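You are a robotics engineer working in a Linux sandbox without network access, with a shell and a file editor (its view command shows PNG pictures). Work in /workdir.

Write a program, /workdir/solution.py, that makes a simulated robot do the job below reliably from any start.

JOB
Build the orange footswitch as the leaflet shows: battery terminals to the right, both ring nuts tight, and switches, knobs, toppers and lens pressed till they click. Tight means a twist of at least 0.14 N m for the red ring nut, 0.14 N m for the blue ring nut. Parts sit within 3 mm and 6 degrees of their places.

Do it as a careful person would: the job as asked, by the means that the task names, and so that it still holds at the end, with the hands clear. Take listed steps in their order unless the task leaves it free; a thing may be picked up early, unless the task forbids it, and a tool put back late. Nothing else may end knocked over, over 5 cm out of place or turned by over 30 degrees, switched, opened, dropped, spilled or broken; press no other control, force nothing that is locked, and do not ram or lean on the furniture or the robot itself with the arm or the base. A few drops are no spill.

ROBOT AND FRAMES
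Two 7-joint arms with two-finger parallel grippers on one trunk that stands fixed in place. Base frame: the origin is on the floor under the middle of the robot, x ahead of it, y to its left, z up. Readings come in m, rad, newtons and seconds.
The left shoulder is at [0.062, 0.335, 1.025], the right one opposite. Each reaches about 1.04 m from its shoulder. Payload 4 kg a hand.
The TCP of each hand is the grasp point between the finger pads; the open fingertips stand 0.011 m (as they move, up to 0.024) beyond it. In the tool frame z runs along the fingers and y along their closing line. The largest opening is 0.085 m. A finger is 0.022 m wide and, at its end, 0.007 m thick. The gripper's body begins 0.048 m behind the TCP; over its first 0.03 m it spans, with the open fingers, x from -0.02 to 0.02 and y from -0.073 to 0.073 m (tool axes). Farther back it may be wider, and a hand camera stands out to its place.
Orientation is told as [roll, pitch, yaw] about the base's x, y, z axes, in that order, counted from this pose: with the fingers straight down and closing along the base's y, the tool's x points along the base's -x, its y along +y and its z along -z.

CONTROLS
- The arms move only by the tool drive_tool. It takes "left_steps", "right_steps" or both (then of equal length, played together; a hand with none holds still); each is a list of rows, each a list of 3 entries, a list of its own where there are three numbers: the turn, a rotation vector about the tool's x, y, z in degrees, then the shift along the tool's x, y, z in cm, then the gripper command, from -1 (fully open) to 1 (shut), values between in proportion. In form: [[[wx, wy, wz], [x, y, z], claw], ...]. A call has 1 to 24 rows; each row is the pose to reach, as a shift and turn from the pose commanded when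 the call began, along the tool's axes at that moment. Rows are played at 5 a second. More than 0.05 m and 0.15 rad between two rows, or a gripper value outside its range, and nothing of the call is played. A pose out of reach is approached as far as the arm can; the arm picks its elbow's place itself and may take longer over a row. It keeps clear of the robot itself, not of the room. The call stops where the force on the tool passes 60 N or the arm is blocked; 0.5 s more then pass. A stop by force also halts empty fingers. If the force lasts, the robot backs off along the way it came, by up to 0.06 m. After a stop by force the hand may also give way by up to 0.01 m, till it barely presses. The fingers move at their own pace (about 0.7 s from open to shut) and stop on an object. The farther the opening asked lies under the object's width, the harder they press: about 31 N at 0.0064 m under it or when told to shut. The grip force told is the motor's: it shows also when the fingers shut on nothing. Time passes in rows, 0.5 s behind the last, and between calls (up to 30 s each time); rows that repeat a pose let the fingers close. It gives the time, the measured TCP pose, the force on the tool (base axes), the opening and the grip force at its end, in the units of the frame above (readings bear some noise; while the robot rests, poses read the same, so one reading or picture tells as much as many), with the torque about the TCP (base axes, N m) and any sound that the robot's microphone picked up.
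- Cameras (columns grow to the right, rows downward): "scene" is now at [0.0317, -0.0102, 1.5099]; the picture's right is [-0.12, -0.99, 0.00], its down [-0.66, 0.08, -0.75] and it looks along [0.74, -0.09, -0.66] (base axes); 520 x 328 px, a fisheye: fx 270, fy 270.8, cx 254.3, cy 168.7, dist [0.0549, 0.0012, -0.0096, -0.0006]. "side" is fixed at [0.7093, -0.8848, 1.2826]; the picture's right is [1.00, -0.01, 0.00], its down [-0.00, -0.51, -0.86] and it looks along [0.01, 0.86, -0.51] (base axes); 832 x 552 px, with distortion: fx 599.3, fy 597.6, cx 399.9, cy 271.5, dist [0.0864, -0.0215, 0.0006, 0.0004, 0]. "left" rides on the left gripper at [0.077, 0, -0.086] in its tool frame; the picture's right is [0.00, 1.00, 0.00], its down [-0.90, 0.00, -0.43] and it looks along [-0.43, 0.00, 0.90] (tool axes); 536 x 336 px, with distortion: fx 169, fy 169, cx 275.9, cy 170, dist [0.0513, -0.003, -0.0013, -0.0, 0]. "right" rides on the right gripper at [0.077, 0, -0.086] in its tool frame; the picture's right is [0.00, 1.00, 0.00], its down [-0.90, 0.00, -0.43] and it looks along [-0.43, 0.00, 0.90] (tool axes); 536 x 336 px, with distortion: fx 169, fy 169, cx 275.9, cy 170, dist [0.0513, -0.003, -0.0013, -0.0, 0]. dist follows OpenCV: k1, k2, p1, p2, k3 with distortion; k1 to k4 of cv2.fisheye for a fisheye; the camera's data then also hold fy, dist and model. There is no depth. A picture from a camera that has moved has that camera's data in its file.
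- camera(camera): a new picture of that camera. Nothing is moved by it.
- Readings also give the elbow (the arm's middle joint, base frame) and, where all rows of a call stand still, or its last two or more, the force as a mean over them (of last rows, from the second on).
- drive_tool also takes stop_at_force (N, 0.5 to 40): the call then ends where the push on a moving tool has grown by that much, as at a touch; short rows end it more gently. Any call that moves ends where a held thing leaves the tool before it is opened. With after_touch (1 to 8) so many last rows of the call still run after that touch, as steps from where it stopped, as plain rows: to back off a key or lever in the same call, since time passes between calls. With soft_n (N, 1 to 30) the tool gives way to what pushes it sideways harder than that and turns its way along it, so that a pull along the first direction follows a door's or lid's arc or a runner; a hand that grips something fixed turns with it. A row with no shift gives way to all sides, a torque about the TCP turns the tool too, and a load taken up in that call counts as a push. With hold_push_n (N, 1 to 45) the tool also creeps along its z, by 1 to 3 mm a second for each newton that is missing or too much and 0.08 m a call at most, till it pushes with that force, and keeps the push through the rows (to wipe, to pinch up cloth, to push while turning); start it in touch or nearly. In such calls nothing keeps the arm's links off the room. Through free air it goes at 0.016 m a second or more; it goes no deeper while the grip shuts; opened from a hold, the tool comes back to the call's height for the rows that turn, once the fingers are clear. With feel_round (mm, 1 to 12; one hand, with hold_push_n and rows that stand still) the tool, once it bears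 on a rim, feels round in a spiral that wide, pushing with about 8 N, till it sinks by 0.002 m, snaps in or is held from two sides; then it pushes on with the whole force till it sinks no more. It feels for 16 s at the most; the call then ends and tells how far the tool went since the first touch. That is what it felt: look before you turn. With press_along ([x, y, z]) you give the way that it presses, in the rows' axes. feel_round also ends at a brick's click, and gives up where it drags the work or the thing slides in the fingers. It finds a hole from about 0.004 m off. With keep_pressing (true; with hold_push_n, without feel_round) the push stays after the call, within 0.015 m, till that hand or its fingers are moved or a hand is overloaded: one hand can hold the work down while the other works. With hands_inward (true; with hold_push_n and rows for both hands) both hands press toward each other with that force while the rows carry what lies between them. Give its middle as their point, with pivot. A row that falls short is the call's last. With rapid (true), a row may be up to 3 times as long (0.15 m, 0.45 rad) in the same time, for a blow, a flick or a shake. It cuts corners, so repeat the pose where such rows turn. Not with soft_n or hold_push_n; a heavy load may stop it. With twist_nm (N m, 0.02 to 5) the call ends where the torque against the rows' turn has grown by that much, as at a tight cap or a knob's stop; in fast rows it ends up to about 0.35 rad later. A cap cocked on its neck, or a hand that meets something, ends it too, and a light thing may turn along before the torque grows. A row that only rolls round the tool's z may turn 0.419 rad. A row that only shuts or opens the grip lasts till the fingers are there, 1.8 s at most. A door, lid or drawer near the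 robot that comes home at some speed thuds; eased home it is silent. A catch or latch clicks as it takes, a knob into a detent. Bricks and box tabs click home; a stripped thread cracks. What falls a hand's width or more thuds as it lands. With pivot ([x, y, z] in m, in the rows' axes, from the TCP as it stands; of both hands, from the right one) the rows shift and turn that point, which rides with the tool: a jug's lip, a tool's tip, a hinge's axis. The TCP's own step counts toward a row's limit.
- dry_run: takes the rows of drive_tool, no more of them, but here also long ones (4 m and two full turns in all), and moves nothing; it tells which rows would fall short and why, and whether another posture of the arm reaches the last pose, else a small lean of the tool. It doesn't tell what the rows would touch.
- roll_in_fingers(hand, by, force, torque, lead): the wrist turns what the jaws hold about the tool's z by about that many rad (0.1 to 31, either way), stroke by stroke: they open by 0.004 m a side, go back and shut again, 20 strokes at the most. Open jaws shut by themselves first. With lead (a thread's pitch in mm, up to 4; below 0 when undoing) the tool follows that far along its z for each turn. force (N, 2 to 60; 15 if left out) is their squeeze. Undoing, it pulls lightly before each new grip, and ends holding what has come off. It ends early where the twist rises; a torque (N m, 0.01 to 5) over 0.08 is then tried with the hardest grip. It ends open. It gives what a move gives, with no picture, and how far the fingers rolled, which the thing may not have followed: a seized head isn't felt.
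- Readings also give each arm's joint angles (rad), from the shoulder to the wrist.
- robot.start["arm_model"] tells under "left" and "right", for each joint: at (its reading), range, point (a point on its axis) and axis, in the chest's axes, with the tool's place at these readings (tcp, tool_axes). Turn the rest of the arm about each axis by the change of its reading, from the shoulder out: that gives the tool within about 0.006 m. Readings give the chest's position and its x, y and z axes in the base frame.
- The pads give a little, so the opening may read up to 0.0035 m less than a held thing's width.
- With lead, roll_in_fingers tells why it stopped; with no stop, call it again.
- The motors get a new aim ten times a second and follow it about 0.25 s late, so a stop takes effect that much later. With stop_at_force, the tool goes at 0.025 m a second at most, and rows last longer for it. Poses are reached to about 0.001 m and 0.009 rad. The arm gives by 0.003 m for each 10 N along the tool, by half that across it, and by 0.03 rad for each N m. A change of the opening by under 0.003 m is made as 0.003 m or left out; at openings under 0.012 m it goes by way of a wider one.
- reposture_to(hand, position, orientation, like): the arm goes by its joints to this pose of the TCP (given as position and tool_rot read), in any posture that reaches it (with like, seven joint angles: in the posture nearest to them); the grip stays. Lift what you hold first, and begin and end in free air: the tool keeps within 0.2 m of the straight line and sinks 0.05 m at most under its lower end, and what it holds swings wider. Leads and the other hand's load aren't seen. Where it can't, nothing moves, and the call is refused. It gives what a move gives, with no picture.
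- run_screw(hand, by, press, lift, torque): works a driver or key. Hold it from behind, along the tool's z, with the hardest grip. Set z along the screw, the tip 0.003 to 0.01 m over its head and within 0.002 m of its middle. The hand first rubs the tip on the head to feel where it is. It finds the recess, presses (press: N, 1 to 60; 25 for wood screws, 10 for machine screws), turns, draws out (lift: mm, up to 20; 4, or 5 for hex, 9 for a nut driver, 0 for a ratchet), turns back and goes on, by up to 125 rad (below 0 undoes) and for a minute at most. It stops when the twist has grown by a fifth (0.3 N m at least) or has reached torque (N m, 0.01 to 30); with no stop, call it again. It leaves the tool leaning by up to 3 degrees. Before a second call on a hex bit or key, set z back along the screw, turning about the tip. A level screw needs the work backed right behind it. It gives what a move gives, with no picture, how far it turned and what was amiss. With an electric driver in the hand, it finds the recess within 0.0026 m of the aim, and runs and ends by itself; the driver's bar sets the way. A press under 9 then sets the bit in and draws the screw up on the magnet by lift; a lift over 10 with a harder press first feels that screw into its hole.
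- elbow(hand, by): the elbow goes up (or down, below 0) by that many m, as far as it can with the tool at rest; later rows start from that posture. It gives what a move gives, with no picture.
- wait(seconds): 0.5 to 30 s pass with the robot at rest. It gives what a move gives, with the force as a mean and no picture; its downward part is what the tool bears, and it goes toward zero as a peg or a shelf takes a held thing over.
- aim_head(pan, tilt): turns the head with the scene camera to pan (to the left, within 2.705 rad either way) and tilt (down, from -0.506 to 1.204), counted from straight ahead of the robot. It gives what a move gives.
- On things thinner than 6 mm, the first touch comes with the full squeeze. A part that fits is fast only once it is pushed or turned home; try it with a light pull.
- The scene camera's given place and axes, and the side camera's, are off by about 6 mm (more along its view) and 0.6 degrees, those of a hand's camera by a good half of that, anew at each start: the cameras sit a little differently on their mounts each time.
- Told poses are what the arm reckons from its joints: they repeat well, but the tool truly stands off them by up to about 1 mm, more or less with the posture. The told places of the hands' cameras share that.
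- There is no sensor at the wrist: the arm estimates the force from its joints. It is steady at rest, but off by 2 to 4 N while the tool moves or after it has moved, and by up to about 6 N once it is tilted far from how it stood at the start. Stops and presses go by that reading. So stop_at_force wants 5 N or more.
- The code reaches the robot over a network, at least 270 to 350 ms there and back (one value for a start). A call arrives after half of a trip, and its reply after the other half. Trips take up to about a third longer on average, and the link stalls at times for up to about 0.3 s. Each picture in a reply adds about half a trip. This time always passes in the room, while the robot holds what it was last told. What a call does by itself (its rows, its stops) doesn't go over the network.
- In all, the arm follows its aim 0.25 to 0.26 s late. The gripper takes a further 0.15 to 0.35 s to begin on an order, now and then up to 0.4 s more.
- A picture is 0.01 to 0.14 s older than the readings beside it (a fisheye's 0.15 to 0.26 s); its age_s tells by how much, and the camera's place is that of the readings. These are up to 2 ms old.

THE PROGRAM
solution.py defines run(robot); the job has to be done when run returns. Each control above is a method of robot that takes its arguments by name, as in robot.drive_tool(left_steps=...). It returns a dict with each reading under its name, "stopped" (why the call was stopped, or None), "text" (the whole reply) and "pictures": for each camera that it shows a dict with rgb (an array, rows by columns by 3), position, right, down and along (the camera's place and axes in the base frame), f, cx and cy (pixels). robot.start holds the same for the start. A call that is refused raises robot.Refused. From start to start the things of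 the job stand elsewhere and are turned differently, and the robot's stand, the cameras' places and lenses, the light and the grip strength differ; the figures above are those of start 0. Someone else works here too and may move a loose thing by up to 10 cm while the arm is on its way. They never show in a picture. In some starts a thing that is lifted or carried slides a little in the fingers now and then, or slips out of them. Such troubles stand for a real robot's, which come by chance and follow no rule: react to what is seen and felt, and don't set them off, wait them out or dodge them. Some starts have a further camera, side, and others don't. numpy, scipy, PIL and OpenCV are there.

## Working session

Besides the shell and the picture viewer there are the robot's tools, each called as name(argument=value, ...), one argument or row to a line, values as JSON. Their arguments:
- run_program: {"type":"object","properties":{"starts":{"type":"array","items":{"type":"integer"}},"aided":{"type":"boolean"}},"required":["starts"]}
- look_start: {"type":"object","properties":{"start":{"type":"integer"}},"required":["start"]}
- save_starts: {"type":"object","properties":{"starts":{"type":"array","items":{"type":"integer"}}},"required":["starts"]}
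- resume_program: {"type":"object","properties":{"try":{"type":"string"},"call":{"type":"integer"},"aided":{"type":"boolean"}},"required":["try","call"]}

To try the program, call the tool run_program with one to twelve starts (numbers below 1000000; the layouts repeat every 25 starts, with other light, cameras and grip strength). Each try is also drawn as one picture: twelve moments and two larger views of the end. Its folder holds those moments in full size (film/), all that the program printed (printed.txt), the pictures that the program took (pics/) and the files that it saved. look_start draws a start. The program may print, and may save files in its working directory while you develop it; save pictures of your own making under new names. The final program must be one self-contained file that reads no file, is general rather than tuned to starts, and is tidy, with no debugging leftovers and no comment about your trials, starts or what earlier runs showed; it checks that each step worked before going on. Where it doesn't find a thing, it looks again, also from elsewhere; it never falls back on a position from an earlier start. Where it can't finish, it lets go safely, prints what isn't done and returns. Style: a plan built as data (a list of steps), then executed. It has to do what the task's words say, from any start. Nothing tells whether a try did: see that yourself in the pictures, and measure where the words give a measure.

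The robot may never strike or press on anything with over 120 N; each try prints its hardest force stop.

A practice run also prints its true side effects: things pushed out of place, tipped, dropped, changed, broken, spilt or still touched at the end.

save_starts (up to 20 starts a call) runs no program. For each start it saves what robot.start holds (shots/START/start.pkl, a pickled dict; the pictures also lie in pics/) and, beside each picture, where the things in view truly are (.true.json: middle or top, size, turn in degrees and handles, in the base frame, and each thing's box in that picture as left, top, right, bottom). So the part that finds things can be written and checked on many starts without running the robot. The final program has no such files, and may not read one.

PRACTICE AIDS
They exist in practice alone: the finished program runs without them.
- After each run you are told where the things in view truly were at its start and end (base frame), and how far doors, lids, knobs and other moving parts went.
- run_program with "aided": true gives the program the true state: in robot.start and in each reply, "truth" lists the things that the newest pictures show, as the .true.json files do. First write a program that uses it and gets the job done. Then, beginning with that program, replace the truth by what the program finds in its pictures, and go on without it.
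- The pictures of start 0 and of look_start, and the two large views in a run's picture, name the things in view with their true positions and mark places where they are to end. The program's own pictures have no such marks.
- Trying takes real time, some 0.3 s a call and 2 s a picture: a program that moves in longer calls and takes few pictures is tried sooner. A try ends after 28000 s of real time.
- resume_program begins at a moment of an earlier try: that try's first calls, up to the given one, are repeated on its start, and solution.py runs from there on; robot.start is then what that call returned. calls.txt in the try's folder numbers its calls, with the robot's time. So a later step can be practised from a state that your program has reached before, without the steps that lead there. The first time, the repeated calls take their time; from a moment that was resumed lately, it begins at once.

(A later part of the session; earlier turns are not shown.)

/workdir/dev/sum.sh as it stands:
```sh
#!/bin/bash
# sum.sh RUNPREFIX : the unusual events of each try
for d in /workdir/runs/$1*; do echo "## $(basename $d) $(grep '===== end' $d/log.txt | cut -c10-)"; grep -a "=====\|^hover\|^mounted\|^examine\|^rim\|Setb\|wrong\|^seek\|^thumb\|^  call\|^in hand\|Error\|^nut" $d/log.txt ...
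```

run_program(
  starts=[110,113,122,330,305,6030,6056,1005,117,118,121,123],
  aided=true,
)

```text
start 110: the program ran to its end; ended at 1501 s after 540 calls; force stops 0; side effects: none; picture: runs/023_start110/film.png
truly, at the start (base frame, m): green battery middle [0.806, 0.233, 0.765], turned -137.0 degrees; nylon washer middle [0.786, -0.29, 0.766], turned -90.0 degrees; nylon washer middle [0.786, -0.37, 0.766], turned -90.0 degrees; circuit card middle [0.681, 0.11, 0.781], turned -90.0 degrees; orange cover middle [0.848, 0.031, 0.774], turned -129.0 degrees; red stomp switch middle [0.666, 0.238, 0.767], turned -74.0 degrees; red ring nut middle [0.746, -0.244, 0.761], turned -155.0 degrees; red switch topper middle [0.622, -0.204, 0.763], turned 161.0 degrees; blue stomp switch middle [0.575, 0.21, 0.767], turned -95.0 degrees; blue ring nut middle [0.696, -0.335, 0.761], turned -58.0 degrees; blue switch topper middle [0.596, -0.368, 0.763], turned 118.0 degrees; fluted knob middle [0.823, -0.407, 0.766], turned 175.0 degrees; fluted knob middle [0.751, -0.479, 0.766], turned 42.0 degrees; fluted knob middle [0.649, -0.48, 0.766], turned 48.0 degrees; yellow lens middle [0.6, -0.41, 0.763], turned -11.0 degrees; footswitch plate middle [0.696, -0.1, 0.772], turned -90.0 degrees
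truly, at the end (base frame, m): green battery middle [0.697, -0.1, 0.769], turned -90.0 degrees; nylon washer middle [0.696, -0.032, 0.801], turned -48.0 degrees; nylon washer middle [0.697, -0.169, 0.801], turned -145.0 degrees; circuit card middle [0.698, -0.1, 0.797], turned -90.0 degrees; orange cover middle [0.697, -0.101, 0.78], turned -90.0 degrees; red stomp switch middle [0.697, -0.033, 0.798], turned -180.0 degrees; red ring nut middle [0.697, -0.033, 0.807], turned -139.0 degrees; red switch topper middle [0.697, -0.033, 0.821], turned 162.0 degrees; blue stomp switch middle [0.697, -0.169, 0.798], turned 0.0 degrees; blue ring nut middle [0.697, -0.169, 0.807], turned -48.0 degrees; blue switch topper middle [0.697, -0.169, 0.821], turned 146.0 degrees; fluted knob middle [0.706, -0.072, 0.81], turned 118.0 degrees; fluted knob middle [0.706, -0.1, 0.81], turned -27.0 degrees; fluted knob middle [0.706, -0.128, 0.81], turned 83.0 degrees; yellow lens middle [0.683, -0.1, 0.807], turned -2.0 degrees; teal t-shirt middle [0.683, 0.442, 0.789], its own corners (two of the hem, then the upper outer ends) [[0.692, 0.348, 0.748], [0.664, 0.452, 0.747], [0.812, 0.361, 0.757], [0.624, 0.373, 0.746]], the middle of its top edge [0.716, 0.552, 0.75], 12% lying open
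done

start 113: the program ran to its end; ended at 1479 s after 557 calls; force stops 0; side effects: none; picture: runs/023_start113/film.png
truly, at the start (base frame, m): green battery middle [0.772, 0.333, 0.765], turned 162.0 degrees; nylon washer middle [0.786, -0.24, 0.766], turned -90.0 degrees; nylon washer middle [0.786, -0.32, 0.766], turned -90.0 degrees; circuit card middle [0.681, 0.16, 0.781], turned -90.0 degrees; orange cover middle [0.842, -0.004, 0.775], turned 125.0 degrees; red stomp switch middle [0.721, 0.31, 0.782], turned -90.0 degrees; red ring nut middle [0.69, -0.246, 0.761], turned -174.0 degrees; red switch topper middle [0.673, -0.198, 0.763], turned 26.0 degrees; blue stomp switch middle [0.665, 0.34, 0.767], turned 146.0 degrees; blue ring nut middle [0.693, -0.331, 0.761], turned 29.0 degrees; blue switch topper middle [0.575, -0.309, 0.763], turned 73.0 degrees; fluted knob middle [0.792, -0.364, 0.766], turned 92.0 degrees; fluted knob middle [0.734, -0.393, 0.766], turned 152.0 degrees; fluted knob middle [0.64, -0.414, 0.766], turned -10.0 degrees; yellow lens middle [0.611, -0.377, 0.763], turned 59.0 degrees; footswitch plate middle [0.696, -0.05, 0.772], turned -90.0 degrees
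truly, at the end (base frame, m): green battery middle [0.697, -0.05, 0.769], turned -90.0 degrees; nylon washer middle [0.697, -0.118, 0.801], turned -70.0 degrees; nylon washer middle [0.696, 0.017, 0.801], turned -113.0 degrees; circuit card middle [0.697, -0.051, 0.797], turned -90.0 degrees; orange cover middle [0.697, -0.05, 0.78], turned -90.0 degrees; red stomp switch middle [0.697, 0.018, 0.798], turned -90.0 degrees; red ring nut middle [0.697, 0.018, 0.807], turned -144.0 degrees; red switch topper middle [0.697, 0.018, 0.821], turned 36.0 degrees; blue stomp switch middle [0.697, -0.118, 0.798], turned 90.0 degrees; blue ring nut middle [0.697, -0.118, 0.807], turned 38.0 degrees; blue switch topper middle [0.697, -0.118, 0.821], turned 105.0 degrees; fluted knob middle [0.705, -0.023, 0.81], turned 120.0 degrees; fluted knob middle [0.705, -0.051, 0.81], turned -29.0 degrees; fluted knob middle [0.704, -0.079, 0.81], turned 9.0 degrees; yellow lens middle [0.682, -0.051, 0.807], turned 84.0 degrees; teal t-shirt middle [0.684, 0.491, 0.789], its own corners (two of the hem, then the upper outer ends) [[0.692, 0.398, 0.748], [0.665, 0.502, 0.747], [0.813, 0.411, 0.757], [0.624, 0.422, 0.746]], the middle of its top edge [0.716, 0.602, 0.75], 12% lying open
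done
Setback with the blue ring nut: the fingers met something at the blue ring nut

start 122: the program ran to its end; ended at 1596 s after 621 calls; force stops 0; side effects: none; picture: runs/023_start122/film.png
truly, at the start (base frame, m): green battery middle [0.815, 0.301, 0.765], turned -11.0 degrees; nylon washer middle [0.786, -0.24, 0.766], turned -90.0 degrees; nylon washer middle [0.786, -0.32, 0.766], turned -90.0 degrees; circuit card middle [0.681, 0.16, 0.781], turned -90.0 degrees; orange cover middle [0.847, 0.173, 0.772], turned 92.0 degrees; red stomp switch middle [0.739, 0.338, 0.767], turned 31.0 degrees; red ring nut middle [0.677, -0.193, 0.761], turned 31.0 degrees; red switch topper middle [0.563, -0.276, 0.763], turned -171.0 degrees; blue stomp switch middle [0.6, 0.36, 0.761], turned 161.0 degrees; blue ring nut middle [0.604, -0.318, 0.761], turned 127.0 degrees; blue switch topper middle [0.505, -0.348, 0.751], turned -3.0 degrees; fluted knob middle [0.778, -0.36, 0.766], turned 33.0 degrees; fluted knob middle [0.726, -0.36, 0.766], turned -80.0 degrees; fluted knob middle [0.66, -0.368, 0.766], turned 43.0 degrees; yellow lens middle [0.516, -0.377, 0.752], turned -170.0 degrees; footswitch plate middle [0.696, -0.05, 0.772], turned -90.0 degrees
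truly, at the end (base frame, m): green battery middle [0.697, -0.049, 0.769], turned -90.0 degrees; nylon washer middle [0.697, -0.118, 0.801], turned -73.0 degrees; nylon washer middle [0.697, 0.018, 0.801], turned -145.0 degrees; circuit card middle [0.698, -0.05, 0.797], turned -90.0 degrees; orange cover middle [0.697, -0.05, 0.78], turned -90.0 degrees; red stomp switch middle [0.697, 0.018, 0.798], turned -180.0 degrees; red ring nut middle [0.697, 0.018, 0.807], turned 46.0 degrees; red switch topper middle [0.697, 0.018, 0.821], turned -161.0 degrees; blue stomp switch middle [0.697, -0.118, 0.798], turned 180.0 degrees; blue ring nut middle [0.697, -0.118, 0.807], turned 145.0 degrees; blue switch topper middle [0.697, -0.118, 0.821], turned -151.0 degrees; fluted knob middle [0.705, -0.078, 0.81], turned 111.0 degrees; fluted knob middle [0.706, -0.05, 0.81], turned -17.0 degrees; fluted knob middle [0.706, -0.022, 0.81], turned 33.0 degrees; yellow lens middle [0.683, -0.05, 0.807], turned -37.0 degrees; teal t-shirt middle [0.684, 0.491, 0.789], its own corners (two of the hem, then the upper outer ends) [[0.692, 0.398, 0.748], [0.665, 0.502, 0.747], [0.813, 0.411, 0.757], [0.624, 0.422, 0.746]], the middle of its top edge [0.716, 0.602, 0.75], 12% lying open
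done

start 330: the program ran to its end; ended at 2865 s after 1165 calls; force stops 0; side effects: none; picture: runs/023_start330/film.png
truly, at the start (base frame, m): green battery middle [0.786, 0.255, 0.765], turned -90.0 degrees; nylon washer middle [0.786, -0.29, 0.766], turned -90.0 degrees; nylon washer middle [0.786, -0.37, 0.766], turned -90.0 degrees; circuit card middle [0.681, 0.11, 0.781], turned -90.0 degrees; orange cover middle [0.608, 0.106, 0.776], turned -93.0 degrees; red stomp switch middle [0.689, 0.3, 0.767], turned 90.0 degrees; red ring nut middle [0.703, -0.268, 0.761], turned 169.0 degrees; red switch topper middle [0.55, -0.24, 0.763], turned -31.0 degrees; blue stomp switch middle [0.617, 0.245, 0.767], turned 45.0 degrees; blue ring nut middle [0.712, -0.319, 0.761], turned 158.0 degrees; blue switch topper middle [0.581, -0.337, 0.763], turned 173.0 degrees; fluted knob middle [0.802, -0.422, 0.766], turned 119.0 degrees; fluted knob middle [0.741, -0.46, 0.766], turned -90.0 degrees; fluted knob middle [0.722, -0.412, 0.766], turned 19.0 degrees; yellow lens middle [0.644, -0.43, 0.763], turned 44.0 degrees; folded teal t-shirt middle [0.707, -0.683, 0.774], turned -89.0 degrees
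truly, at the end (base frame, m): green battery middle [0.696, -0.1, 0.769], turned -90.0 degrees; nylon washer middle [0.696, -0.168, 0.801], turned -39.0 degrees; nylon washer middle [0.696, -0.032, 0.801], turned -165.0 degrees; circuit card middle [0.696, -0.1, 0.797], turned -90.0 degrees; orange cover middle [0.697, -0.1, 0.78], turned -90.0 degrees; red stomp switch middle [0.696, -0.033, 0.798], turned 90.0 degrees; red ring nut middle [0.696, -0.032, 0.806], turned -165.0 degrees; red switch topper middle [0.597, -0.181, 0.763], turned 59.0 degrees; blue ring nut middle [0.712, -0.319, 0.761], turned 158.0 degrees; blue switch topper middle [0.581, -0.337, 0.763], turned 173.0 degrees; fluted knob middle [0.802, -0.422, 0.766], turned 119.0 degrees; fluted knob middle [0.741, -0.46, 0.766], turned -90.0 degrees; fluted knob middle [0.722, -0.412, 0.766], turned 19.0 degrees; yellow lens middle [0.644, -0.43, 0.763], turned 44.0 degrees; teal t-shirt middle [0.667, 0.443, 0.78], its own corners (two of the hem, then the upper outer ends) [[0.692, 0.344, 0.747], [0.662, 0.452, 0.747], [0.816, 0.367, 0.757], [0.618, 0.372, 0.746]], the middle of its top edge [0.716, 0.552, 0.75], 15% lying open; folded teal t-shirt middle [0.707, -0.683, 0.774], turned -89.0 degrees
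FAILED at 7 red ring nut
Setback injected at (0.746,0.061,0.830) 179/7/0
Setback with the red switch: the red switch slipped in the fingers
Setback injected at (0.618,0.083,0.830) 267/7/0
Setback with the cover: the cover slipped in the fingers
Setback with the washer: the washer doesn't sit right
Setback injected at (0.701,-0.174,0.823) 123/0/0

start 305: the program ran to its end; ended at 2264 s after 935 calls; force stops 0; side effects: none; picture: runs/023_start305/film.png
truly, at the start (base frame, m): green battery middle [0.786, 0.255, 0.765], turned -90.0 degrees; nylon washer middle [0.786, -0.29, 0.766], turned -90.0 degrees; nylon washer middle [0.786, -0.37, 0.766], turned -90.0 degrees; circuit card middle [0.681, 0.11, 0.781], turned -90.0 degrees; orange cover middle [0.608, 0.106, 0.776], turned -93.0 degrees; red stomp switch middle [0.689, 0.3, 0.767], turned 90.0 degrees; red ring nut middle [0.703, -0.268, 0.761], turned 169.0 degrees; red switch topper middle [0.55, -0.24, 0.763], turned -31.0 degrees; blue stomp switch middle [0.617, 0.245, 0.767], turned 45.0 degrees; blue ring nut middle [0.712, -0.319, 0.761], turned 158.0 degrees; blue switch topper middle [0.581, -0.337, 0.763], turned 173.0 degrees; fluted knob middle [0.802, -0.422, 0.766], turned 119.0 degrees; fluted knob middle [0.741, -0.46, 0.766], turned -90.0 degrees; fluted knob middle [0.722, -0.412, 0.766], turned 19.0 degrees; yellow lens middle [0.644, -0.43, 0.763], turned 44.0 degrees; footswitch plate middle [0.696, -0.1, 0.772], turned -90.0 degrees
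truly, at the end (base frame, m): green battery middle [0.697, -0.099, 0.769], turned -90.0 degrees; nylon washer middle [0.697, -0.168, 0.801], turned -112.0 degrees; nylon washer middle [0.697, -0.032, 0.801], turned -67.0 degrees; circuit card middle [0.697, -0.1, 0.797], turned -90.0 degrees; orange cover middle [0.698, -0.1, 0.78], turned -90.0 degrees; red stomp switch middle [0.697, -0.032, 0.798], turned 90.0 degrees; red ring nut middle [0.697, -0.032, 0.807], turned -173.0 degrees; red switch topper middle [0.697, -0.032, 0.821], turned -134.0 degrees; blue ring nut middle [0.697, -0.168, 0.807], turned 161.0 degrees; blue switch topper middle [0.697, -0.168, 0.821], turned 179.0 degrees; fluted knob middle [0.705, -0.1, 0.81], turned 30.0 degrees; fluted knob middle [0.705, -0.072, 0.81], turned -94.0 degrees; fluted knob middle [0.705, -0.128, 0.81], turned -2.0 degrees; yellow lens middle [0.69, -0.082, 0.806], turned 159.0 degrees; teal t-shirt middle [0.683, 0.442, 0.788], its own corners (two of the hem, then the upper outer ends) [[0.692, 0.348, 0.748], [0.665, 0.452, 0.747], [0.813, 0.361, 0.757], [0.624, 0.373, 0.746]], the middle of its top edge [0.716, 0.552, 0.75], 12% lying open; folded teal t-shirt middle [0.707, -0.683, 0.774], turned -89.0 degrees
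FAILED at 14 lens
Setback injected at (0.642,-0.071,0.825) 271/0/0
Setback with the battery: the battery slipped in the fingers
Setback injected at (0.684,0.053,0.826) 270/14/0
Setback with the card: the card slipped in the fingers
Setback injected at (0.756,-0.267,0.824) 165/7/0
Setback with the washer: the washer slipped in the fingers

start 6030: the program ran to its end; ended at 1399 s after 499 calls; force stops 0; side effects: none; picture: runs/023_start6030/film.png
truly, at the start (base frame, m): green battery middle [0.786, 0.255, 0.765], turned -90.0 degrees; nylon washer middle [0.786, -0.29, 0.766], turned -90.0 degrees; nylon washer middle [0.786, -0.37, 0.766], turned -90.0 degrees; circuit card middle [0.681, 0.11, 0.781], turned -90.0 degrees; orange cover middle [0.608, 0.106, 0.776], turned -93.0 degrees; red stomp switch middle [0.689, 0.3, 0.767], turned 90.0 degrees; red ring nut middle [0.703, -0.268, 0.761], turned 169.0 degrees; red switch topper middle [0.55, -0.24, 0.763], turned -31.0 degrees; blue stomp switch middle [0.617, 0.245, 0.767], turned 45.0 degrees; blue ring nut middle [0.712, -0.319, 0.761], turned 158.0 degrees; blue switch topper middle [0.581, -0.337, 0.763], turned 173.0 degrees; fluted knob middle [0.802, -0.422, 0.766], turned 119.0 degrees; fluted knob middle [0.741, -0.46, 0.766], turned -90.0 degrees; fluted knob middle [0.722, -0.412, 0.766], turned 19.0 degrees; yellow lens middle [0.644, -0.43, 0.763], turned 44.0 degrees; footswitch plate middle [0.696, -0.1, 0.772], turned -90.0 degrees
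truly, at the end (base frame, m): green battery middle [0.697, -0.099, 0.769], turned -90.0 degrees; nylon washer middle [0.697, -0.168, 0.801], turned -139.0 degrees; nylon washer middle [0.696, -0.031, 0.801], turned -130.0 degrees; circuit card middle [0.697, -0.1, 0.797], turned -90.0 degrees; orange cover middle [0.697, -0.1, 0.78], turned -90.0 degrees; red stomp switch middle [0.697, -0.032, 0.798], turned 90.0 degrees; red ring nut middle [0.697, -0.032, 0.807], turned -167.0 degrees; red switch topper middle [0.697, -0.032, 0.821], turned 44.0 degrees; blue stomp switch middle [0.697, -0.168, 0.798], turned 90.0 degrees; blue ring nut middle [0.697, -0.168, 0.807], turned 159.0 degrees; blue switch topper middle [0.697, -0.168, 0.821], turned -176.0 degrees; fluted knob middle [0.705, -0.072, 0.81], turned 159.0 degrees; fluted knob middle [0.705, -0.128, 0.81], turned -115.0 degrees; fluted knob middle [0.705, -0.1, 0.81], turned 70.0 degrees; yellow lens middle [0.682, -0.1, 0.807], turned 94.0 degrees; teal t-shirt middle [0.684, 0.442, 0.788], its own corners (two of the hem, then the upper outer ends) [[0.692, 0.348, 0.748], [0.665, 0.452, 0.747], [0.813, 0.361, 0.757], [0.624, 0.372, 0.746]], the middle of its top edge [0.716, 0.552, 0.75], 12% lying open
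done

start 6056: the program ran to its end; ended at 1421 s after 538 calls; force stops 0; side effects: none; picture: runs/023_start6056/film.png
truly, at the start (base frame, m): green battery middle [0.766, 0.296, 0.765], turned -133.0 degrees; nylon washer middle [0.786, -0.24, 0.766], turned -90.0 degrees; nylon washer middle [0.786, -0.32, 0.766], turned -90.0 degrees; circuit card middle [0.681, 0.16, 0.781], turned -90.0 degrees; orange cover middle [0.851, 0.104, 0.771], turned 89.0 degrees; red stomp switch middle [0.756, 0.367, 0.759], turned 42.0 degrees; red ring nut middle [0.682, -0.188, 0.761], turned -111.0 degrees; red switch topper middle [0.618, -0.191, 0.763], turned -39.0 degrees; blue stomp switch middle [0.571, 0.289, 0.767], turned 84.0 degrees; blue ring nut middle [0.657, -0.299, 0.761], turned 113.0 degrees; blue switch topper middle [0.59, -0.235, 0.763], turned 148.0 degrees; fluted knob middle [0.796, -0.41, 0.766], turned -90.0 degrees; fluted knob middle [0.753, -0.377, 0.766], turned 97.0 degrees; fluted knob middle [0.686, -0.41, 0.766], turned -90.0 degrees; yellow lens middle [0.555, -0.379, 0.763], turned -139.0 degrees; folded teal t-shirt middle [0.707, -0.633, 0.774], turned -89.0 degrees
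truly, at the end (base frame, m): green battery middle [0.697, -0.05, 0.769], turned -90.0 degrees; nylon washer middle [0.697, -0.118, 0.801], turned -65.0 degrees; nylon washer middle [0.697, 0.018, 0.801], turned -52.0 degrees; circuit card middle [0.697, -0.05, 0.797], turned -90.0 degrees; orange cover middle [0.697, -0.05, 0.78], turned -90.0 degrees; red stomp switch middle [0.697, 0.018, 0.798], turned 90.0 degrees; red ring nut middle [0.697, 0.018, 0.807], turned -110.0 degrees; red switch topper middle [0.697, 0.018, 0.821], turned -25.0 degrees; blue stomp switch middle [0.697, -0.118, 0.798], turned 0.0 degrees; blue ring nut middle [0.697, -0.118, 0.807], turned 132.0 degrees; blue switch topper middle [0.697, -0.118, 0.821], turned -175.0 degrees; fluted knob middle [0.705, -0.05, 0.81], turned 31.0 degrees; fluted knob middle [0.705, -0.022, 0.81], turned 131.0 degrees; fluted knob middle [0.705, -0.078, 0.81], turned 1.0 degrees; yellow lens middle [0.682, -0.05, 0.807], turned -68.0 degrees; teal t-shirt middle [0.684, 0.491, 0.789], its own corners (two of the hem, then the upper outer ends) [[0.692, 0.398, 0.748], [0.665, 0.502, 0.747], [0.813, 0.411, 0.757], [0.624, 0.422, 0.746]], the middle of its top edge [0.716, 0.602, 0.75], 12% lying open
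done

start 1005: the program ran to its end; ended at 1423 s after 524 calls; force stops 0; side effects: none; picture: runs/023_start1005/film.png
truly, at the start (base frame, m): green battery middle [0.786, 0.255, 0.765], turned -90.0 degrees; nylon washer middle [0.786, -0.29, 0.766], turned -90.0 degrees; nylon washer middle [0.786, -0.37, 0.766], turned -90.0 degrees; circuit card middle [0.681, 0.11, 0.781], turned -90.0 degrees; orange cover middle [0.608, 0.106, 0.776], turned -93.0 degrees; red stomp switch middle [0.689, 0.3, 0.767], turned 90.0 degrees; red ring nut middle [0.703, -0.268, 0.761], turned 169.0 degrees; red switch topper middle [0.55, -0.24, 0.763], turned -31.0 degrees; blue stomp switch middle [0.617, 0.245, 0.767], turned 45.0 degrees; blue ring nut middle [0.712, -0.319, 0.761], turned 158.0 degrees; blue switch topper middle [0.581, -0.337, 0.763], turned 173.0 degrees; fluted knob middle [0.802, -0.422, 0.766], turned 119.0 degrees; fluted knob middle [0.741, -0.46, 0.766], turned -90.0 degrees; fluted knob middle [0.722, -0.412, 0.766], turned 19.0 degrees; yellow lens middle [0.644, -0.43, 0.763], turned 44.0 degrees
truly, at the end (base frame, m): green battery middle [0.697, -0.101, 0.769], turned -90.0 degrees; nylon washer middle [0.697, -0.033, 0.801], turned -82.0 degrees; nylon washer middle [0.697, -0.169, 0.801], turned -145.0 degrees; circuit card middle [0.696, -0.101, 0.797], turned -90.0 degrees; orange cover middle [0.697, -0.101, 0.78], turned -90.0 degrees; red stomp switch middle [0.697, -0.033, 0.798], turned 90.0 degrees; red ring nut middle [0.697, -0.033, 0.807], turned 171.0 degrees; red switch topper middle [0.697, -0.033, 0.821], turned -113.0 degrees; blue stomp switch middle [0.697, -0.169, 0.798], turned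 180.0 degrees; blue ring nut middle [0.697, -0.169, 0.807], turned 174.0 degrees; blue switch topper middle [0.697, -0.169, 0.821], turned -177.0 degrees; fluted knob middle [0.704, -0.129, 0.81], turned -150.0 degrees; fluted knob middle [0.704, -0.101, 0.81], turned -21.0 degrees; fluted knob middle [0.704, -0.073, 0.81], turned 82.0 degrees; yellow lens middle [0.681, -0.101, 0.807], turned 73.0 degrees; teal t-shirt middle [0.684, 0.441, 0.789], its own corners (two of the hem, then the upper outer ends) [[0.692, 0.348, 0.748], [0.665, 0.452, 0.747], [0.813, 0.361, 0.757], [0.624, 0.372, 0.746]], the middle of its top edge [0.716, 0.552, 0.75], 12% lying open
done

start 117: the program ran to its end; ended at 1387 s after 493 calls; force stops 0; side effects: none; picture: runs/023_start117/film.png
truly, at the start (base frame, m): green battery middle [0.786, 0.305, 0.765], turned -90.0 degrees; nylon washer middle [0.786, -0.24, 0.766], turned -90.0 degrees; nylon washer middle [0.786, -0.32, 0.766], turned -90.0 degrees; circuit card middle [0.681, 0.16, 0.781], turned -90.0 degrees; orange cover middle [0.871, 0.17, 0.772], turned 135.0 degrees; red stomp switch middle [0.721, 0.31, 0.782], turned -90.0 degrees; red ring nut middle [0.744, -0.197, 0.761], turned 143.0 degrees; red switch topper middle [0.591, -0.256, 0.763], turned 162.0 degrees; blue stomp switch middle [0.681, 0.344, 0.767], turned 126.0 degrees; blue ring nut middle [0.673, -0.363, 0.761], turned 136.0 degrees; blue switch topper middle [0.587, -0.308, 0.763], turned 156.0 degrees; fluted knob middle [0.796, -0.41, 0.766], turned -90.0 degrees; fluted knob middle [0.741, -0.41, 0.766], turned -90.0 degrees; fluted knob middle [0.686, -0.41, 0.766], turned -90.0 degrees; yellow lens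 middle [0.56, -0.386, 0.763], turned 133.0 degrees; footswitch plate middle [0.696, -0.05, 0.772], turned -90.0 degrees
truly, at the end (base frame, m): green battery middle [0.697, -0.05, 0.769], turned -89.0 degrees; nylon washer middle [0.697, -0.119, 0.801], turned -70.0 degrees; nylon washer middle [0.696, 0.016, 0.801], turned -68.0 degrees; circuit card middle [0.697, -0.051, 0.797], turned -90.0 degrees; orange cover middle [0.697, -0.051, 0.78], turned -90.0 degrees; red stomp switch middle [0.697, 0.017, 0.798], turned 0.0 degrees; red ring nut middle [0.697, 0.017, 0.807], turned 160.0 degrees; red switch topper middle [0.697, 0.017, 0.821], turned -179.0 degrees; blue stomp switch middle [0.697, -0.119, 0.798], turned 0.0 degrees; blue ring nut middle [0.697, -0.119, 0.807], turned 158.0 degrees; blue switch topper middle [0.697, -0.119, 0.821], turned 178.0 degrees; fluted knob middle [0.705, -0.051, 0.81], turned -35.0 degrees; fluted knob middle [0.705, -0.023, 0.81], turned -86.0 degrees; fluted knob middle [0.705, -0.079, 0.81], turned -55.0 degrees; yellow lens middle [0.682, -0.051, 0.807], turned 178.0 degrees; teal t-shirt middle [0.684, 0.491, 0.789], its own corners (two of the hem, then the upper outer ends) [[0.692, 0.398, 0.748], [0.665, 0.502, 0.747], [0.813, 0.411, 0.757], [0.624, 0.422, 0.746]], the middle of its top edge [0.716, 0.602, 0.75], 12% lying open
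done

start 118: the program ran to its end; ended at 1537 s after 584 calls; force stops 0; side effects: none; picture: runs/023_start118/film.png
truly, at the start (base frame, m): green battery middle [0.804, 0.33, 0.765], turned -126.0 degrees; nylon washer middle [0.786, -0.24, 0.766], turned -90.0 degrees; nylon washer middle [0.786, -0.32, 0.766], turned -90.0 degrees; circuit card middle [0.681, 0.16, 0.781], turned -90.0 degrees; orange cover middle [0.848, 0.021, 0.773], turned -108.0 degrees; red stomp switch middle [0.654, 0.302, 0.767], turned -180.0 degrees; red ring nut middle [0.736, -0.273, 0.761], turned -33.0 degrees; red switch topper middle [0.586, -0.205, 0.763], turned -15.0 degrees; blue stomp switch middle [0.574, 0.247, 0.767], turned 120.0 degrees; blue ring nut middle [0.721, -0.32, 0.761], turned -90.0 degrees; blue switch topper middle [0.676, -0.298, 0.763], turned -28.0 degrees; fluted knob middle [0.759, -0.375, 0.766], turned 37.0 degrees; fluted knob middle [0.715, -0.405, 0.766], turned -39.0 degrees; fluted knob middle [0.572, -0.374, 0.766], turned -127.0 degrees; yellow lens middle [0.532, -0.405, 0.751], turned 119.0 degrees; footswitch plate middle [0.696, -0.05, 0.772], turned -90.0 degrees
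truly, at the end (base frame, m): green battery middle [0.698, -0.05, 0.769], turned -90.0 degrees; nylon washer middle [0.697, -0.118, 0.801], turned -67.0 degrees; nylon washer middle [0.697, 0.018, 0.801], turned -66.0 degrees; circuit card middle [0.697, -0.051, 0.797], turned -91.0 degrees; orange cover middle [0.697, -0.05, 0.78], turned -90.0 degrees; red stomp switch middle [0.697, 0.018, 0.798], turned 90.0 degrees; red ring nut middle [0.697, 0.018, 0.807], turned -21.0 degrees; red switch topper middle [0.697, 0.018, 0.821], turned -10.0 degrees; blue stomp switch middle [0.697, -0.118, 0.798], turned 0.0 degrees; blue ring nut middle [0.697, -0.118, 0.807], turned -84.0 degrees; blue switch topper middle [0.697, -0.118, 0.821], turned 1.0 degrees; fluted knob middle [0.704, -0.079, 0.81], turned 102.0 degrees; fluted knob middle [0.705, -0.051, 0.81], turned -16.0 degrees; fluted knob middle [0.705, -0.023, 0.81], turned -135.0 degrees; yellow lens middle [0.682, -0.051, 0.807], turned 33.0 degrees; teal t-shirt middle [0.684, 0.491, 0.789], its own corners (two of the hem, then the upper outer ends) [[0.692, 0.398, 0.748], [0.665, 0.502, 0.747], [0.813, 0.411, 0.757], [0.624, 0.422, 0.746]], the middle of its top edge [0.716, 0.602, 0.75], 12% lying open
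done

start 121: the program ran to its end; ended at 1554 s after 573 calls; force stops 0; side effects: none; picture: runs/023_start121/film.png
truly, at the start (base frame, m): green battery middle [0.815, 0.34, 0.765], turned 25.0 degrees; nylon washer middle [0.786, -0.24, 0.766], turned -90.0 degrees; nylon washer middle [0.786, -0.32, 0.766], turned -90.0 degrees; circuit card middle [0.681, 0.16, 0.781], turned -90.0 degrees; orange cover middle [0.6, 0.075, 0.776], turned -93.0 degrees; red stomp switch middle [0.71, 0.373, 0.755], turned 80.0 degrees; red ring nut middle [0.723, -0.186, 0.761], turned -35.0 degrees; red switch topper middle [0.624, -0.246, 0.763], turned -42.0 degrees; blue stomp switch middle [0.583, 0.321, 0.767], turned 7.0 degrees; blue ring nut middle [0.718, -0.279, 0.761], turned -29.0 degrees; blue switch topper middle [0.548, -0.271, 0.763], turned -103.0 degrees; fluted knob middle [0.773, -0.414, 0.766], turned -165.0 degrees; fluted knob middle [0.674, -0.407, 0.766], turned 52.0 degrees; fluted knob middle [0.591, -0.419, 0.766], turned -170.0 degrees; yellow lens middle [0.568, -0.368, 0.763], turned 153.0 degrees; footswitch plate middle [0.696, -0.05, 0.772], turned -90.0 degrees
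truly, at the end (base frame, m): green battery middle [0.698, -0.051, 0.769], turned -90.0 degrees; nylon washer middle [0.696, 0.017, 0.801], turned -69.0 degrees; nylon washer middle [0.697, -0.118, 0.801], turned -8.0 degrees; circuit card middle [0.697, -0.051, 0.797], turned -90.0 degrees; orange cover middle [0.697, -0.051, 0.78], turned -90.0 degrees; red stomp switch middle [0.697, 0.017, 0.798], turned 90.0 degrees; red ring nut middle [0.697, 0.017, 0.807], turned 31.0 degrees; red switch topper middle [0.697, 0.017, 0.821], turned -28.0 degrees; blue stomp switch middle [0.697, -0.119, 0.798], turned -90.0 degrees; blue ring nut middle [0.697, -0.119, 0.807], turned -11.0 degrees; blue switch topper middle [0.697, -0.119, 0.821], turned -139.0 degrees; fluted knob middle [0.705, -0.023, 0.81], turned -139.0 degrees; fluted knob middle [0.705, -0.079, 0.81], turned 118.0 degrees; fluted knob middle [0.705, -0.051, 0.81], turned -91.0 degrees; yellow lens middle [0.682, -0.051, 0.807], turned -107.0 degrees; teal t-shirt middle [0.683, 0.492, 0.788], its own corners (two of the hem, then the upper outer ends) [[0.692, 0.398, 0.748], [0.664, 0.502, 0.747], [0.813, 0.412, 0.757], [0.624, 0.423, 0.746]], the middle of its top edge [0.716, 0.602, 0.75], 12% lying open
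done

start 123: the program ran to its end; ended at 1373 s after 499 calls; force stops 0; side effects: none; picture: runs/023_start123/film.png
truly, at the start (base frame, m): green battery middle [0.772, 0.381, 0.765], turned -3.0 degrees; nylon washer middle [0.786, -0.14, 0.766], turned -90.0 degrees; nylon washer middle [0.786, -0.22, 0.766], turned -90.0 degrees; circuit card middle [0.681, 0.26, 0.781], turned -90.0 degrees; orange cover middle [0.822, 0.199, 0.776], turned -99.0 degrees; red stomp switch middle [0.693, 0.479, 0.755], turned 92.0 degrees; red ring nut middle [0.674, -0.104, 0.761], turned -169.0 degrees; red switch topper middle [0.62, -0.064, 0.763], turned -114.0 degrees; blue stomp switch middle [0.569, 0.39, 0.767], turned -85.0 degrees; blue ring nut middle [0.674, -0.239, 0.761], turned 164.0 degrees; blue switch topper middle [0.598, -0.163, 0.763], turned -39.0 degrees; fluted knob middle [0.8, -0.278, 0.766], turned -103.0 degrees; fluted knob middle [0.722, -0.291, 0.766], turned -48.0 degrees; fluted knob middle [0.592, -0.303, 0.766], turned -49.0 degrees; yellow lens middle [0.557, -0.306, 0.763], turned -90.0 degrees; footswitch plate middle [0.696, 0.05, 0.772], turned -90.0 degrees
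truly, at the end (base frame, m): green battery middle [0.698, 0.05, 0.769], turned -90.0 degrees; nylon washer middle [0.696, -0.019, 0.801], turned -86.0 degrees; nylon washer middle [0.697, 0.118, 0.801], turned -63.0 degrees; circuit card middle [0.697, 0.049, 0.797], turned -90.0 degrees; orange cover middle [0.697, 0.049, 0.78], turned -90.0 degrees; red stomp switch middle [0.697, 0.117, 0.798], turned -180.0 degrees; red ring nut middle [0.697, 0.117, 0.807], turned -154.0 degrees; red switch topper middle [0.697, 0.117, 0.821], turned -103.0 degrees; blue stomp switch middle [0.697, -0.019, 0.798], turned 90.0 degrees; blue ring nut middle [0.697, -0.019, 0.807], turned -156.0 degrees; blue switch topper middle [0.697, -0.019, 0.821], turned -34.0 degrees; fluted knob middle [0.705, 0.077, 0.81], turned -67.0 degrees; fluted knob middle [0.705, 0.049, 0.81], turned -36.0 degrees; fluted knob middle [0.705, 0.021, 0.81], turned 52.0 degrees; yellow lens middle [0.682, 0.049, 0.807], turned -66.0 degrees; teal t-shirt middle [0.684, 0.59, 0.786], its own corners (two of the hem, then the upper outer ends) [[0.693, 0.493, 0.747], [0.664, 0.603, 0.747], [0.813, 0.512, 0.757], [0.624, 0.522, 0.746]], the middle of its top edge [0.716, 0.702, 0.75], 12% lying open
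done
```

```bash
cd /workdir/dev; ls; wc -l src/*; ./sum.sh 023 | tail -80
```

```text
ML.pkl
MR.pkl
a.png
b.png
build.py
cal1.py
cal2.py
cal3.py
cal4.py
dbg1.py
det1.py
det2.py
det3.py
ds.py
e1.py
e2.py
e3.py
e4.py
e5.py
e_a.py
e_b.py
e_c.py
e_d.py
ed.py
ft1.py
ft2.py
g1.py
g2.py
geo.py
h1.py
h2.py
kin.py
lf.py
lib0.py
lib1.py
look1.py
look2.py
look3.py
look4.py
look5.py
look6.py
m0.png
m1.png
m1.py
m2.png
mk.sh
mont.py
nv.py
old
p1.txt
p2.txt
pl1.py
pl2.py
q.py
rx1.py
rx2.py
side1.py
sl1.py
src
sum.sh
t_dev.py
t_survey.py
tr1.py
truth.py
truth.txt
tune1.py
tune2.py
tune3.py
tune4.py
vt.py
w1.py
w2.py
w3.py
w4.py
x_r.pkl
  107 src/10_base.py
   97 src/15_shapes.py
  338 src/20_vision.py
  289 src/25_scene.py
  223 src/30_arm.py
  191 src/40_planner.py
   43 src/50_plan.py
  212 src/60_bench.py
  189 src/70_porter.py
  197 src/80_builder.py
   12 src/90_main.py
 1898 total
## 023_start1005  call 524 clock 1423.1 real 2360 cpu 43 MB 346
0:rim 2:h0.09 4:M0.52/0.53 12:rim 
## 023_start110  call 540 clock 1500.5 real 2400 cpu 44 MB 350
2:h0.47 5:rim 5:M0.41/0.56 13:rim 14:e 
## 023_start113  call 557 clock 1479.2 real 2471 cpu 46 MB 351
2:thumbTrue 
   8:Setback with the blue ring nut: the fingers met something at the blue ring nut 12:thumbTrue 13:thumbTrue 
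## 023_start117  call 493 clock 1386.7 real 2279 cpu 39 MB 347
5:rim 
## 023_start118  call 584 clock 1536.6 real 2462 cpu 46 MB 350
0:h-0.07 0:e 9:thumbTrue 12:thumbTrue 13:rim 
## 023_start121  call 573 clock 1553.8 real 2702 cpu 46 MB 350
1:h-0.08 2:h0.09 2:rim 3:M0.56/0.57 6:rim 11:h-0.08 11:e 12:thumbTrue 
## 023_start122  call 621 clock 1596.2 real 2524 cpu 58 MB 347

## 023_start123  call 499 clock 1372.8 real 2547 cpu 39 MB 354
2:rim 9:thumbTrue 12:thumbTrue 13:thumbTrue 
## 023_start305  call 935 clock 2264.0 real 3535 cpu 99 MB 351

   0:Setback injected at (0.642,-0.071,0.825) 271/0/0 
   0:Setback with the battery: the battery slipped in the fingers 
   3:Setback injected at (0.684,0.053,0.826) 270/14/0 
   3:Setback with the card: the card slipped in the fingers 
   5:Setback injected at (0.756,-0.267,0.824) 165/7/0 
   5:Setback with the washer: the washer slipped in the fingers 
   6:Setback injected at (0.739,-0.230,0.824) 196/7/0 
   6:Setback with the washer: the washer slipped in the fingers 6:rim 
   14:Setback injected at (0.657,-0.332,0.826) 141/-7/0 
   14:Setback with the lens: the lens slipped in the fingers 14:rim 14:thumbFalse 14:thumbFalse 
   14:Setback with the lens: the lens hasn't clicked 
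   14:wrong width 0.0 14:e 
   14:Setback with the lens: no grip fits the lens where it lies 
   14:Setback with the lens: no grip fits the lens where it lies 
   14:wrong width 0.0 
   14:Setback with the lens: no grip fits the lens where it lies 
   14:Setback with the lens: no grip fits the lens where it lies 
   14:Setback with the lens: no grip fits the lens where it lies 
   14:Setback with the lens: no grip fits the lens where it lies 
## 023_start330  call 1165 clock 2864.7 real 4606 cpu 139 MB 348

   1:Setback injected at (0.746,0.061,0.830) 179/7/0 
   1:Setback with the red switch: the red switch slipped in the fingers 2:h0.32 
   4:Setback injected at (0.618,0.083,0.830) 267/7/0 
   4:Setback with the cover: the cover slipped in the fingers 
   6:Setback with the washer: the washer doesn't sit right 6:M0.43/0.48 
   7:Setback injected at (0.701,-0.174,0.823) 123/0/0 
   7:  call 419 stopped in row 3 (right hand): the held thing left the tool; the commanded pose is now the measured one [] 
   7:Setback with the red ring nut: the red ring nut slipped in the fingers 7:e0.48 7:seek 7:e0.0 7:seek 7:seek 7:seek 7:seek 7:seek 7:seek 7:rim 7:rim 7:rim 
   7:Setback with the red ring nut: the red ring nut doesn't go onto its seat 
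   7:Setback with the red ring nut: the red ring nut doesn't sit right 
   7:wrong width 8.8 7:e0.14 7:seek 7:seek 7:seek 7:seek 7:seek 7:seek 7:seek 7:seek 7:seek 7:seek 7:seek 7:seek 7:seek 7:seek 7:seek 7:e0.0 7:seek 7:seek 7:seek 7:seek 7:seek 7:seek 7:seek 7:seek 7:seek 7:seek 7:seek 7:seek 7:seek 7:seek 7:seek 7:seek 7:seek 7:seek 7:seek 7:seek 7:seek 7:seek 7:seek 
   7:Setback with the red ring nut: the red ring nut isn't to be found 7:seek 7:seek 7:seek 7:seek 7:seek 7:seek 7:seek 7:seek 7:seek 7:seek 7:seek 7:seek 7:seek 7:seek 7:seek 7:seek 7:seek 7:seek 7:seek 7:seek 7:seek 7:seek 7:seek 
   7:Setback with the red ring nut: the red ring nut isn't to be found 7:seek 7:seek 7:seek 7:seek 7:seek 7:seek 7:seek 7:seek 7:seek 7:seek 7:seek 7:seek 7:seek 7:seek 7:seek 7:seek 7:seek 7:seek 7:seek 7:seek 7:seek 7:seek 7:seek 
   7:Setback with the red ring nut: the red ring nut isn't to be found 7:seek 7:seek 7:seek 7:seek 7:seek 7:seek 7:seek 7:seek 7:seek 7:seek 7:seek 7:seek 7:seek 7:seek 7:seek 7:seek 7:seek 7:seek 7:seek 7:seek 7:seek 7:seek 7:seek 
   7:Setback with the red ring nut: the red ring nut isn't to be found 7:seek 7:seek 7:seek 7:seek 7:seek 7:seek 7:seek 7:seek 7:seek 7:seek 7:seek 7:seek 7:seek 7:seek 7:seek 7:seek 7:seek 7:seek 7:seek 7:seek 7:seek 7:seek 7:seek 
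   7:Setback with the red ring nut: the red ring nut isn't to be found 
## 023_start6030  call 499 clock 1398.4 real 2372 cpu 41 MB 345
2:h0.34 4:M0.52/0.52 6:h0.45 9:rim 
## 023_start6056  call 538 clock 1420.4 real 2300 cpu 42 MB 342
2:rim 3:M0.59/0.59 12:thumbTrue 13:e0.0 
```

```bash
cd /workdir/dev; cat src/10_base* src/15_shapes*
```

```text
import collections
import functools
import itertools
import re

import cv2
import numpy as np
from scipy.optimize import linear_sum_assignment, linprog
from scipy.spatial import ConvexHull
from scipy.spatial.transform import Rotation

# ------------------------------------------------------------------ geometry

MM = 0.001
DEG = np.pi / 180
EX, EY, EZ = np.eye(3)
HANDS = ("left", "right")


def first(pair):
    return pair[0]


def unit(v):
    return np.asarray(v, float) / (np.linalg.norm(v, axis=-1, keepdims=True) + 1e-12)


def turn(w):
    """Rotation matrix of a rotation vector."""
    return cv2.Rodrigues(np.asarray(w, float))[0]


def turn_of(R):
    return Rotation.from_matrix(R).as_rotvec()


def angle(a, b):
    return float(np.arccos(np.clip(unit(a) @ unit(b), -1, 1)))


def wrap(a, period=2 * np.pi):
    return (a + period / 2) % period - period / 2


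def swing(a, b):
    """Rotation vector of the shortest turn from direction a to direction b."""
    axis = np.cross(a, b)
    if np.linalg.norm(axis) < 1e-9:
        axis = np.cross(a, EX if abs(unit(a)[0]) < 0.9 else EY)
    return unit(axis) * angle(a, b)


def pose(p=(0, 0, 0), R=None):
    T = np.eye(4)
    T[:3, 3] = p
    if R is not None:
        T[:3, :3] = R
    return T


def inv(T):
    return pose(-T[:3, :3].T @ T[:3, 3], T[:3, :3].T)


def apply(T, X):
    return np.asarray(X) @ T[:3, :3].T + T[:3, 3]


def shifted(T, d):
    return pose(T[:3, 3] + d, T[:3, :3])


def nudged(T, x):
    """T shifted by x[:3] and turned about its own origin by x[3:6], both in the outer frame."""
    return pose(T[:3, 3] + x[:3], turn(x[3:6]) @ T[:3, :3])


def spun(a):
    return pose(R=turn(a * EZ))


def heading(v):
    return float(np.arctan2(v[1], v[0]))


def box(x, y, z):
    """Corners of a box; each side is a length or a (from, to) pair, in mm."""
    spans = [s if np.ndim(s) else (-s / 2, s / 2) for s in (x, y, z)]
    return np.array(list(itertools.product(*spans)), float) * MM


def barrel(*rings, at=(0, 0), sides=24):
    """Corners of a body of revolution about z; each ring is (diameter, height), in mm."""
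    a = np.arange(sides) * 2 * np.pi / sides
    return np.vstack([np.c_[at[0] + d / 2 * np.cos(a), at[1] + d / 2 * np.sin(a), np.full(sides, z)]
                      for d, z in rings]) * MM


def skin(corners, spacing):
    """Points on the surface of a convex body, about `spacing` apart."""
    points = [corners]
    for a, b, c in corners[ConvexHull(corners).simplices]:
        n = int(np.ceil(np.linalg.norm([b - a, c - a, c - b], axis=1).max() / spacing * 1.5))
        u, v = np.array([(i, j) for i in range(n + 1) for j in range(n + 1 - i)]).T[..., None] / n
        points.append(a + u * (b - a) + v * (c - a))
    points = np.vstack(points)
    return points[np.unique(np.round(points / spacing), axis=0, return_index=True)[1]]


# ------------------------------------------------------------------ the shapes of things (mm)

class Piece:
    """A convex piece of a thing. It has a colour, or is known by its fine detail ("busy"), or is neither."""

    def __init__(self, corners, colour=None, bore=0):
        self.corners, self.colour, self.bore = corners, colour, bore


class Kind:
    """A rigid shape, upright as it goes into the footswitch, with its origin `middle` over its foot.

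    It looks the same after each of `spins` turns about its z. `rests` are the ways it can lie, each
    given by the direction in it that then points up. It counts as upright unless
    another rest scores better by `steady`. Some things are supplied on a `stand`.
    """

    def __init__(self, pieces, middle=0.0, spins=1, rests=(EZ,), steady=0.02, stand=()):
        self.middle, self.spins, self.steady = middle * MM, spins, steady
        self.rests = [unit(up) for up in rests]
        self.stand = [corners - self.middle * EZ for corners in stand]
        self.pieces = [Piece(p.corners - self.middle * EZ, p.colour, p.bore) for p in pieces]
        self.colour = pieces[0].colour
        self.corners = np.vstack([p.corners for p in self.pieces])
        self.radius = np.linalg.norm(self.corners, axis=1).max()
        self.bores = [[barrel((p.bore, z / MM)) for z in (p.corners[:, 2].min(), p.corners[:, 2].max())]
                      if p.bore else [] for p in self.pieces]

    def skin(self):
        return np.vstack([skin(p.corners, max(2 * MM, self.radius / 25)) for p in self.pieces])

    def apart(self, P, Q):
        """The angle between two poses of the shape, leaving out the turns that make no difference."""
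        M = P[:3, :3].T @ Q[:3, :3]
        spin = np.arctan2(M[1, 0] - M[0, 1], M[0, 0] + M[1, 1])
        return np.hypot(angle(M[:, 2], EZ), wrap(spin, 2 * np.pi / self.spins))

    def lowest(self, R):
        return (self.corners @ R[2]).min()


def leaning(degrees):
    return np.array([np.sin(degrees * DEG), 0, np.cos(degrees * DEG)])


def spot(diameter, z, at=(0, 0)):
    return barrel((diameter, z), (diameter, z + 0.05), at=at, sides=12)


def switch(colour):
    return Kind([Piece(box(20.5, 20.5, (0, 18.5)), colour), Piece(box(20.5, 20.5, (18.5, 20.5))),
                 Piece(barrel((11.5, 20.5), (11.5, 35), sides=12), "busy"),
                 Piece(barrel((9, 35), (9, 50), sides=12), "busy")], 10.25, 4, (EZ, EX))


def nut(colour):
    return Kind([Piece(barrel((23.7, 0), (23.7, 8)), colour, bore=12)], 4, 24, (EZ, EX))


def topper(colour):
    return Kind([Piece(barrel((21.6, 8), (21.6, 10.5), (20, 11.5)), colour), Piece(barrel((20, 0), (20, 8)), colour),
                 Piece(spot(11, -0.05), "recess")], 6, 24, (EZ, -EZ, leaning(80)))


SHAFTS = [(-28, 8), (0, 8), (28, 8)]
BUSHINGS = {"red": (-68, 0), "blue": (68, 0)}
LED = (0, -14)

BATTERY = Kind([Piece(np.vstack([box((-24.3, 21.4), 26, (1, 15)), box((-23, 20.5), 23.5, (0, 16.4))]), "green"),
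                Piece(box((9.3, 21.4), 25.6, (16.4, 16.45)), "cap"), Piece(box((21.4, 24.5), 19, (5, 12)))],
               8.5, 1, (EZ, -EZ, EY, -EY, EX))
CARD = Kind([Piece(box(86, 44, (0, 1.6)), "green"), Piece(barrel((5.5, 1.6), (5.5, 27), at=LED, sides=8))]
            + [Piece(barrel((16, 1.6), (16, 13), at=at, sides=12), "busy") for at in SHAFTS]
            + [Piece(barrel((6, 13), (6, 32), at=at, sides=8)) for at in SHAFTS], 0.8,
            stand=[box((x - 4, x + 4), 57, (-8, 0)) for x in (-20, 20)])
COVER = Kind([Piece(np.vstack([box(185, 56.6, (0, 36)), box(182, 53.6, (38.2, 38.3)), box(179, 50.6, (38.9, 39))]), "orange"),
              Piece(spot(6.5, 39, LED), "hole")]
             + [Piece(spot(7.5, 39, at), "hole") for at in SHAFTS]
             + [Piece(spot(13, 39, at), "hole") for at in BUSHINGS.values()], 19.5, 1, (EZ, EY, -EY, -EZ), 0.1)
LID = Kind(COVER.pieces[:1])
WASHER = Kind([Piece(barrel((27, 0), (27, 2)), "white", bore=13)], 1, 24, stand=[box(8, 32, (-8, 0))])
KNOB = Kind([Piece(barrel((19, 0), (19, 16), (17, 18)), "dark"), Piece(barrel((13.4, 18), (13.4, 18.05)), "cap")],
            9, 24, (EZ, -EZ, EX))
LENS = Kind([Piece(barrel((11.8, 0), (12.6, 9), (11, 11), (7, 12.4), (2, 13)), "yellow")],
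            6.3, 24, (EZ, EX, leaning(117)))
PLATE = Kind([Piece(box((x - 14, x + 14), 28, (4, 21)), colour) for colour, (x, _) in BUSHINGS.items()])

# Fixed things around the plate, in its frame: x to the right, y away from the robot, z over the board.
TABLE_DROP, STAND_HEIGHT = 12 * MM, 8 * MM
BOARD = box((-405, 400), (-148, 132), (-12, 0))
FIXTURES = ([box(206, 72, (0, 3))] + [piece.corners for piece in PLATE.pieces]
            + [box(sorted((76 * side, 115 * side)), 96, (0, 9)) for side in (1, -1)]
            + [box(sorted((12 * side, 27 * side)), 33, (0, 13)) for side in (1, -1)]
            + [barrel((8, 0), (8, 31 if y < 0 else 24), at=(x, y), sides=8) for x in (-36, 36) for y in (-14.5, 14.5)])
```

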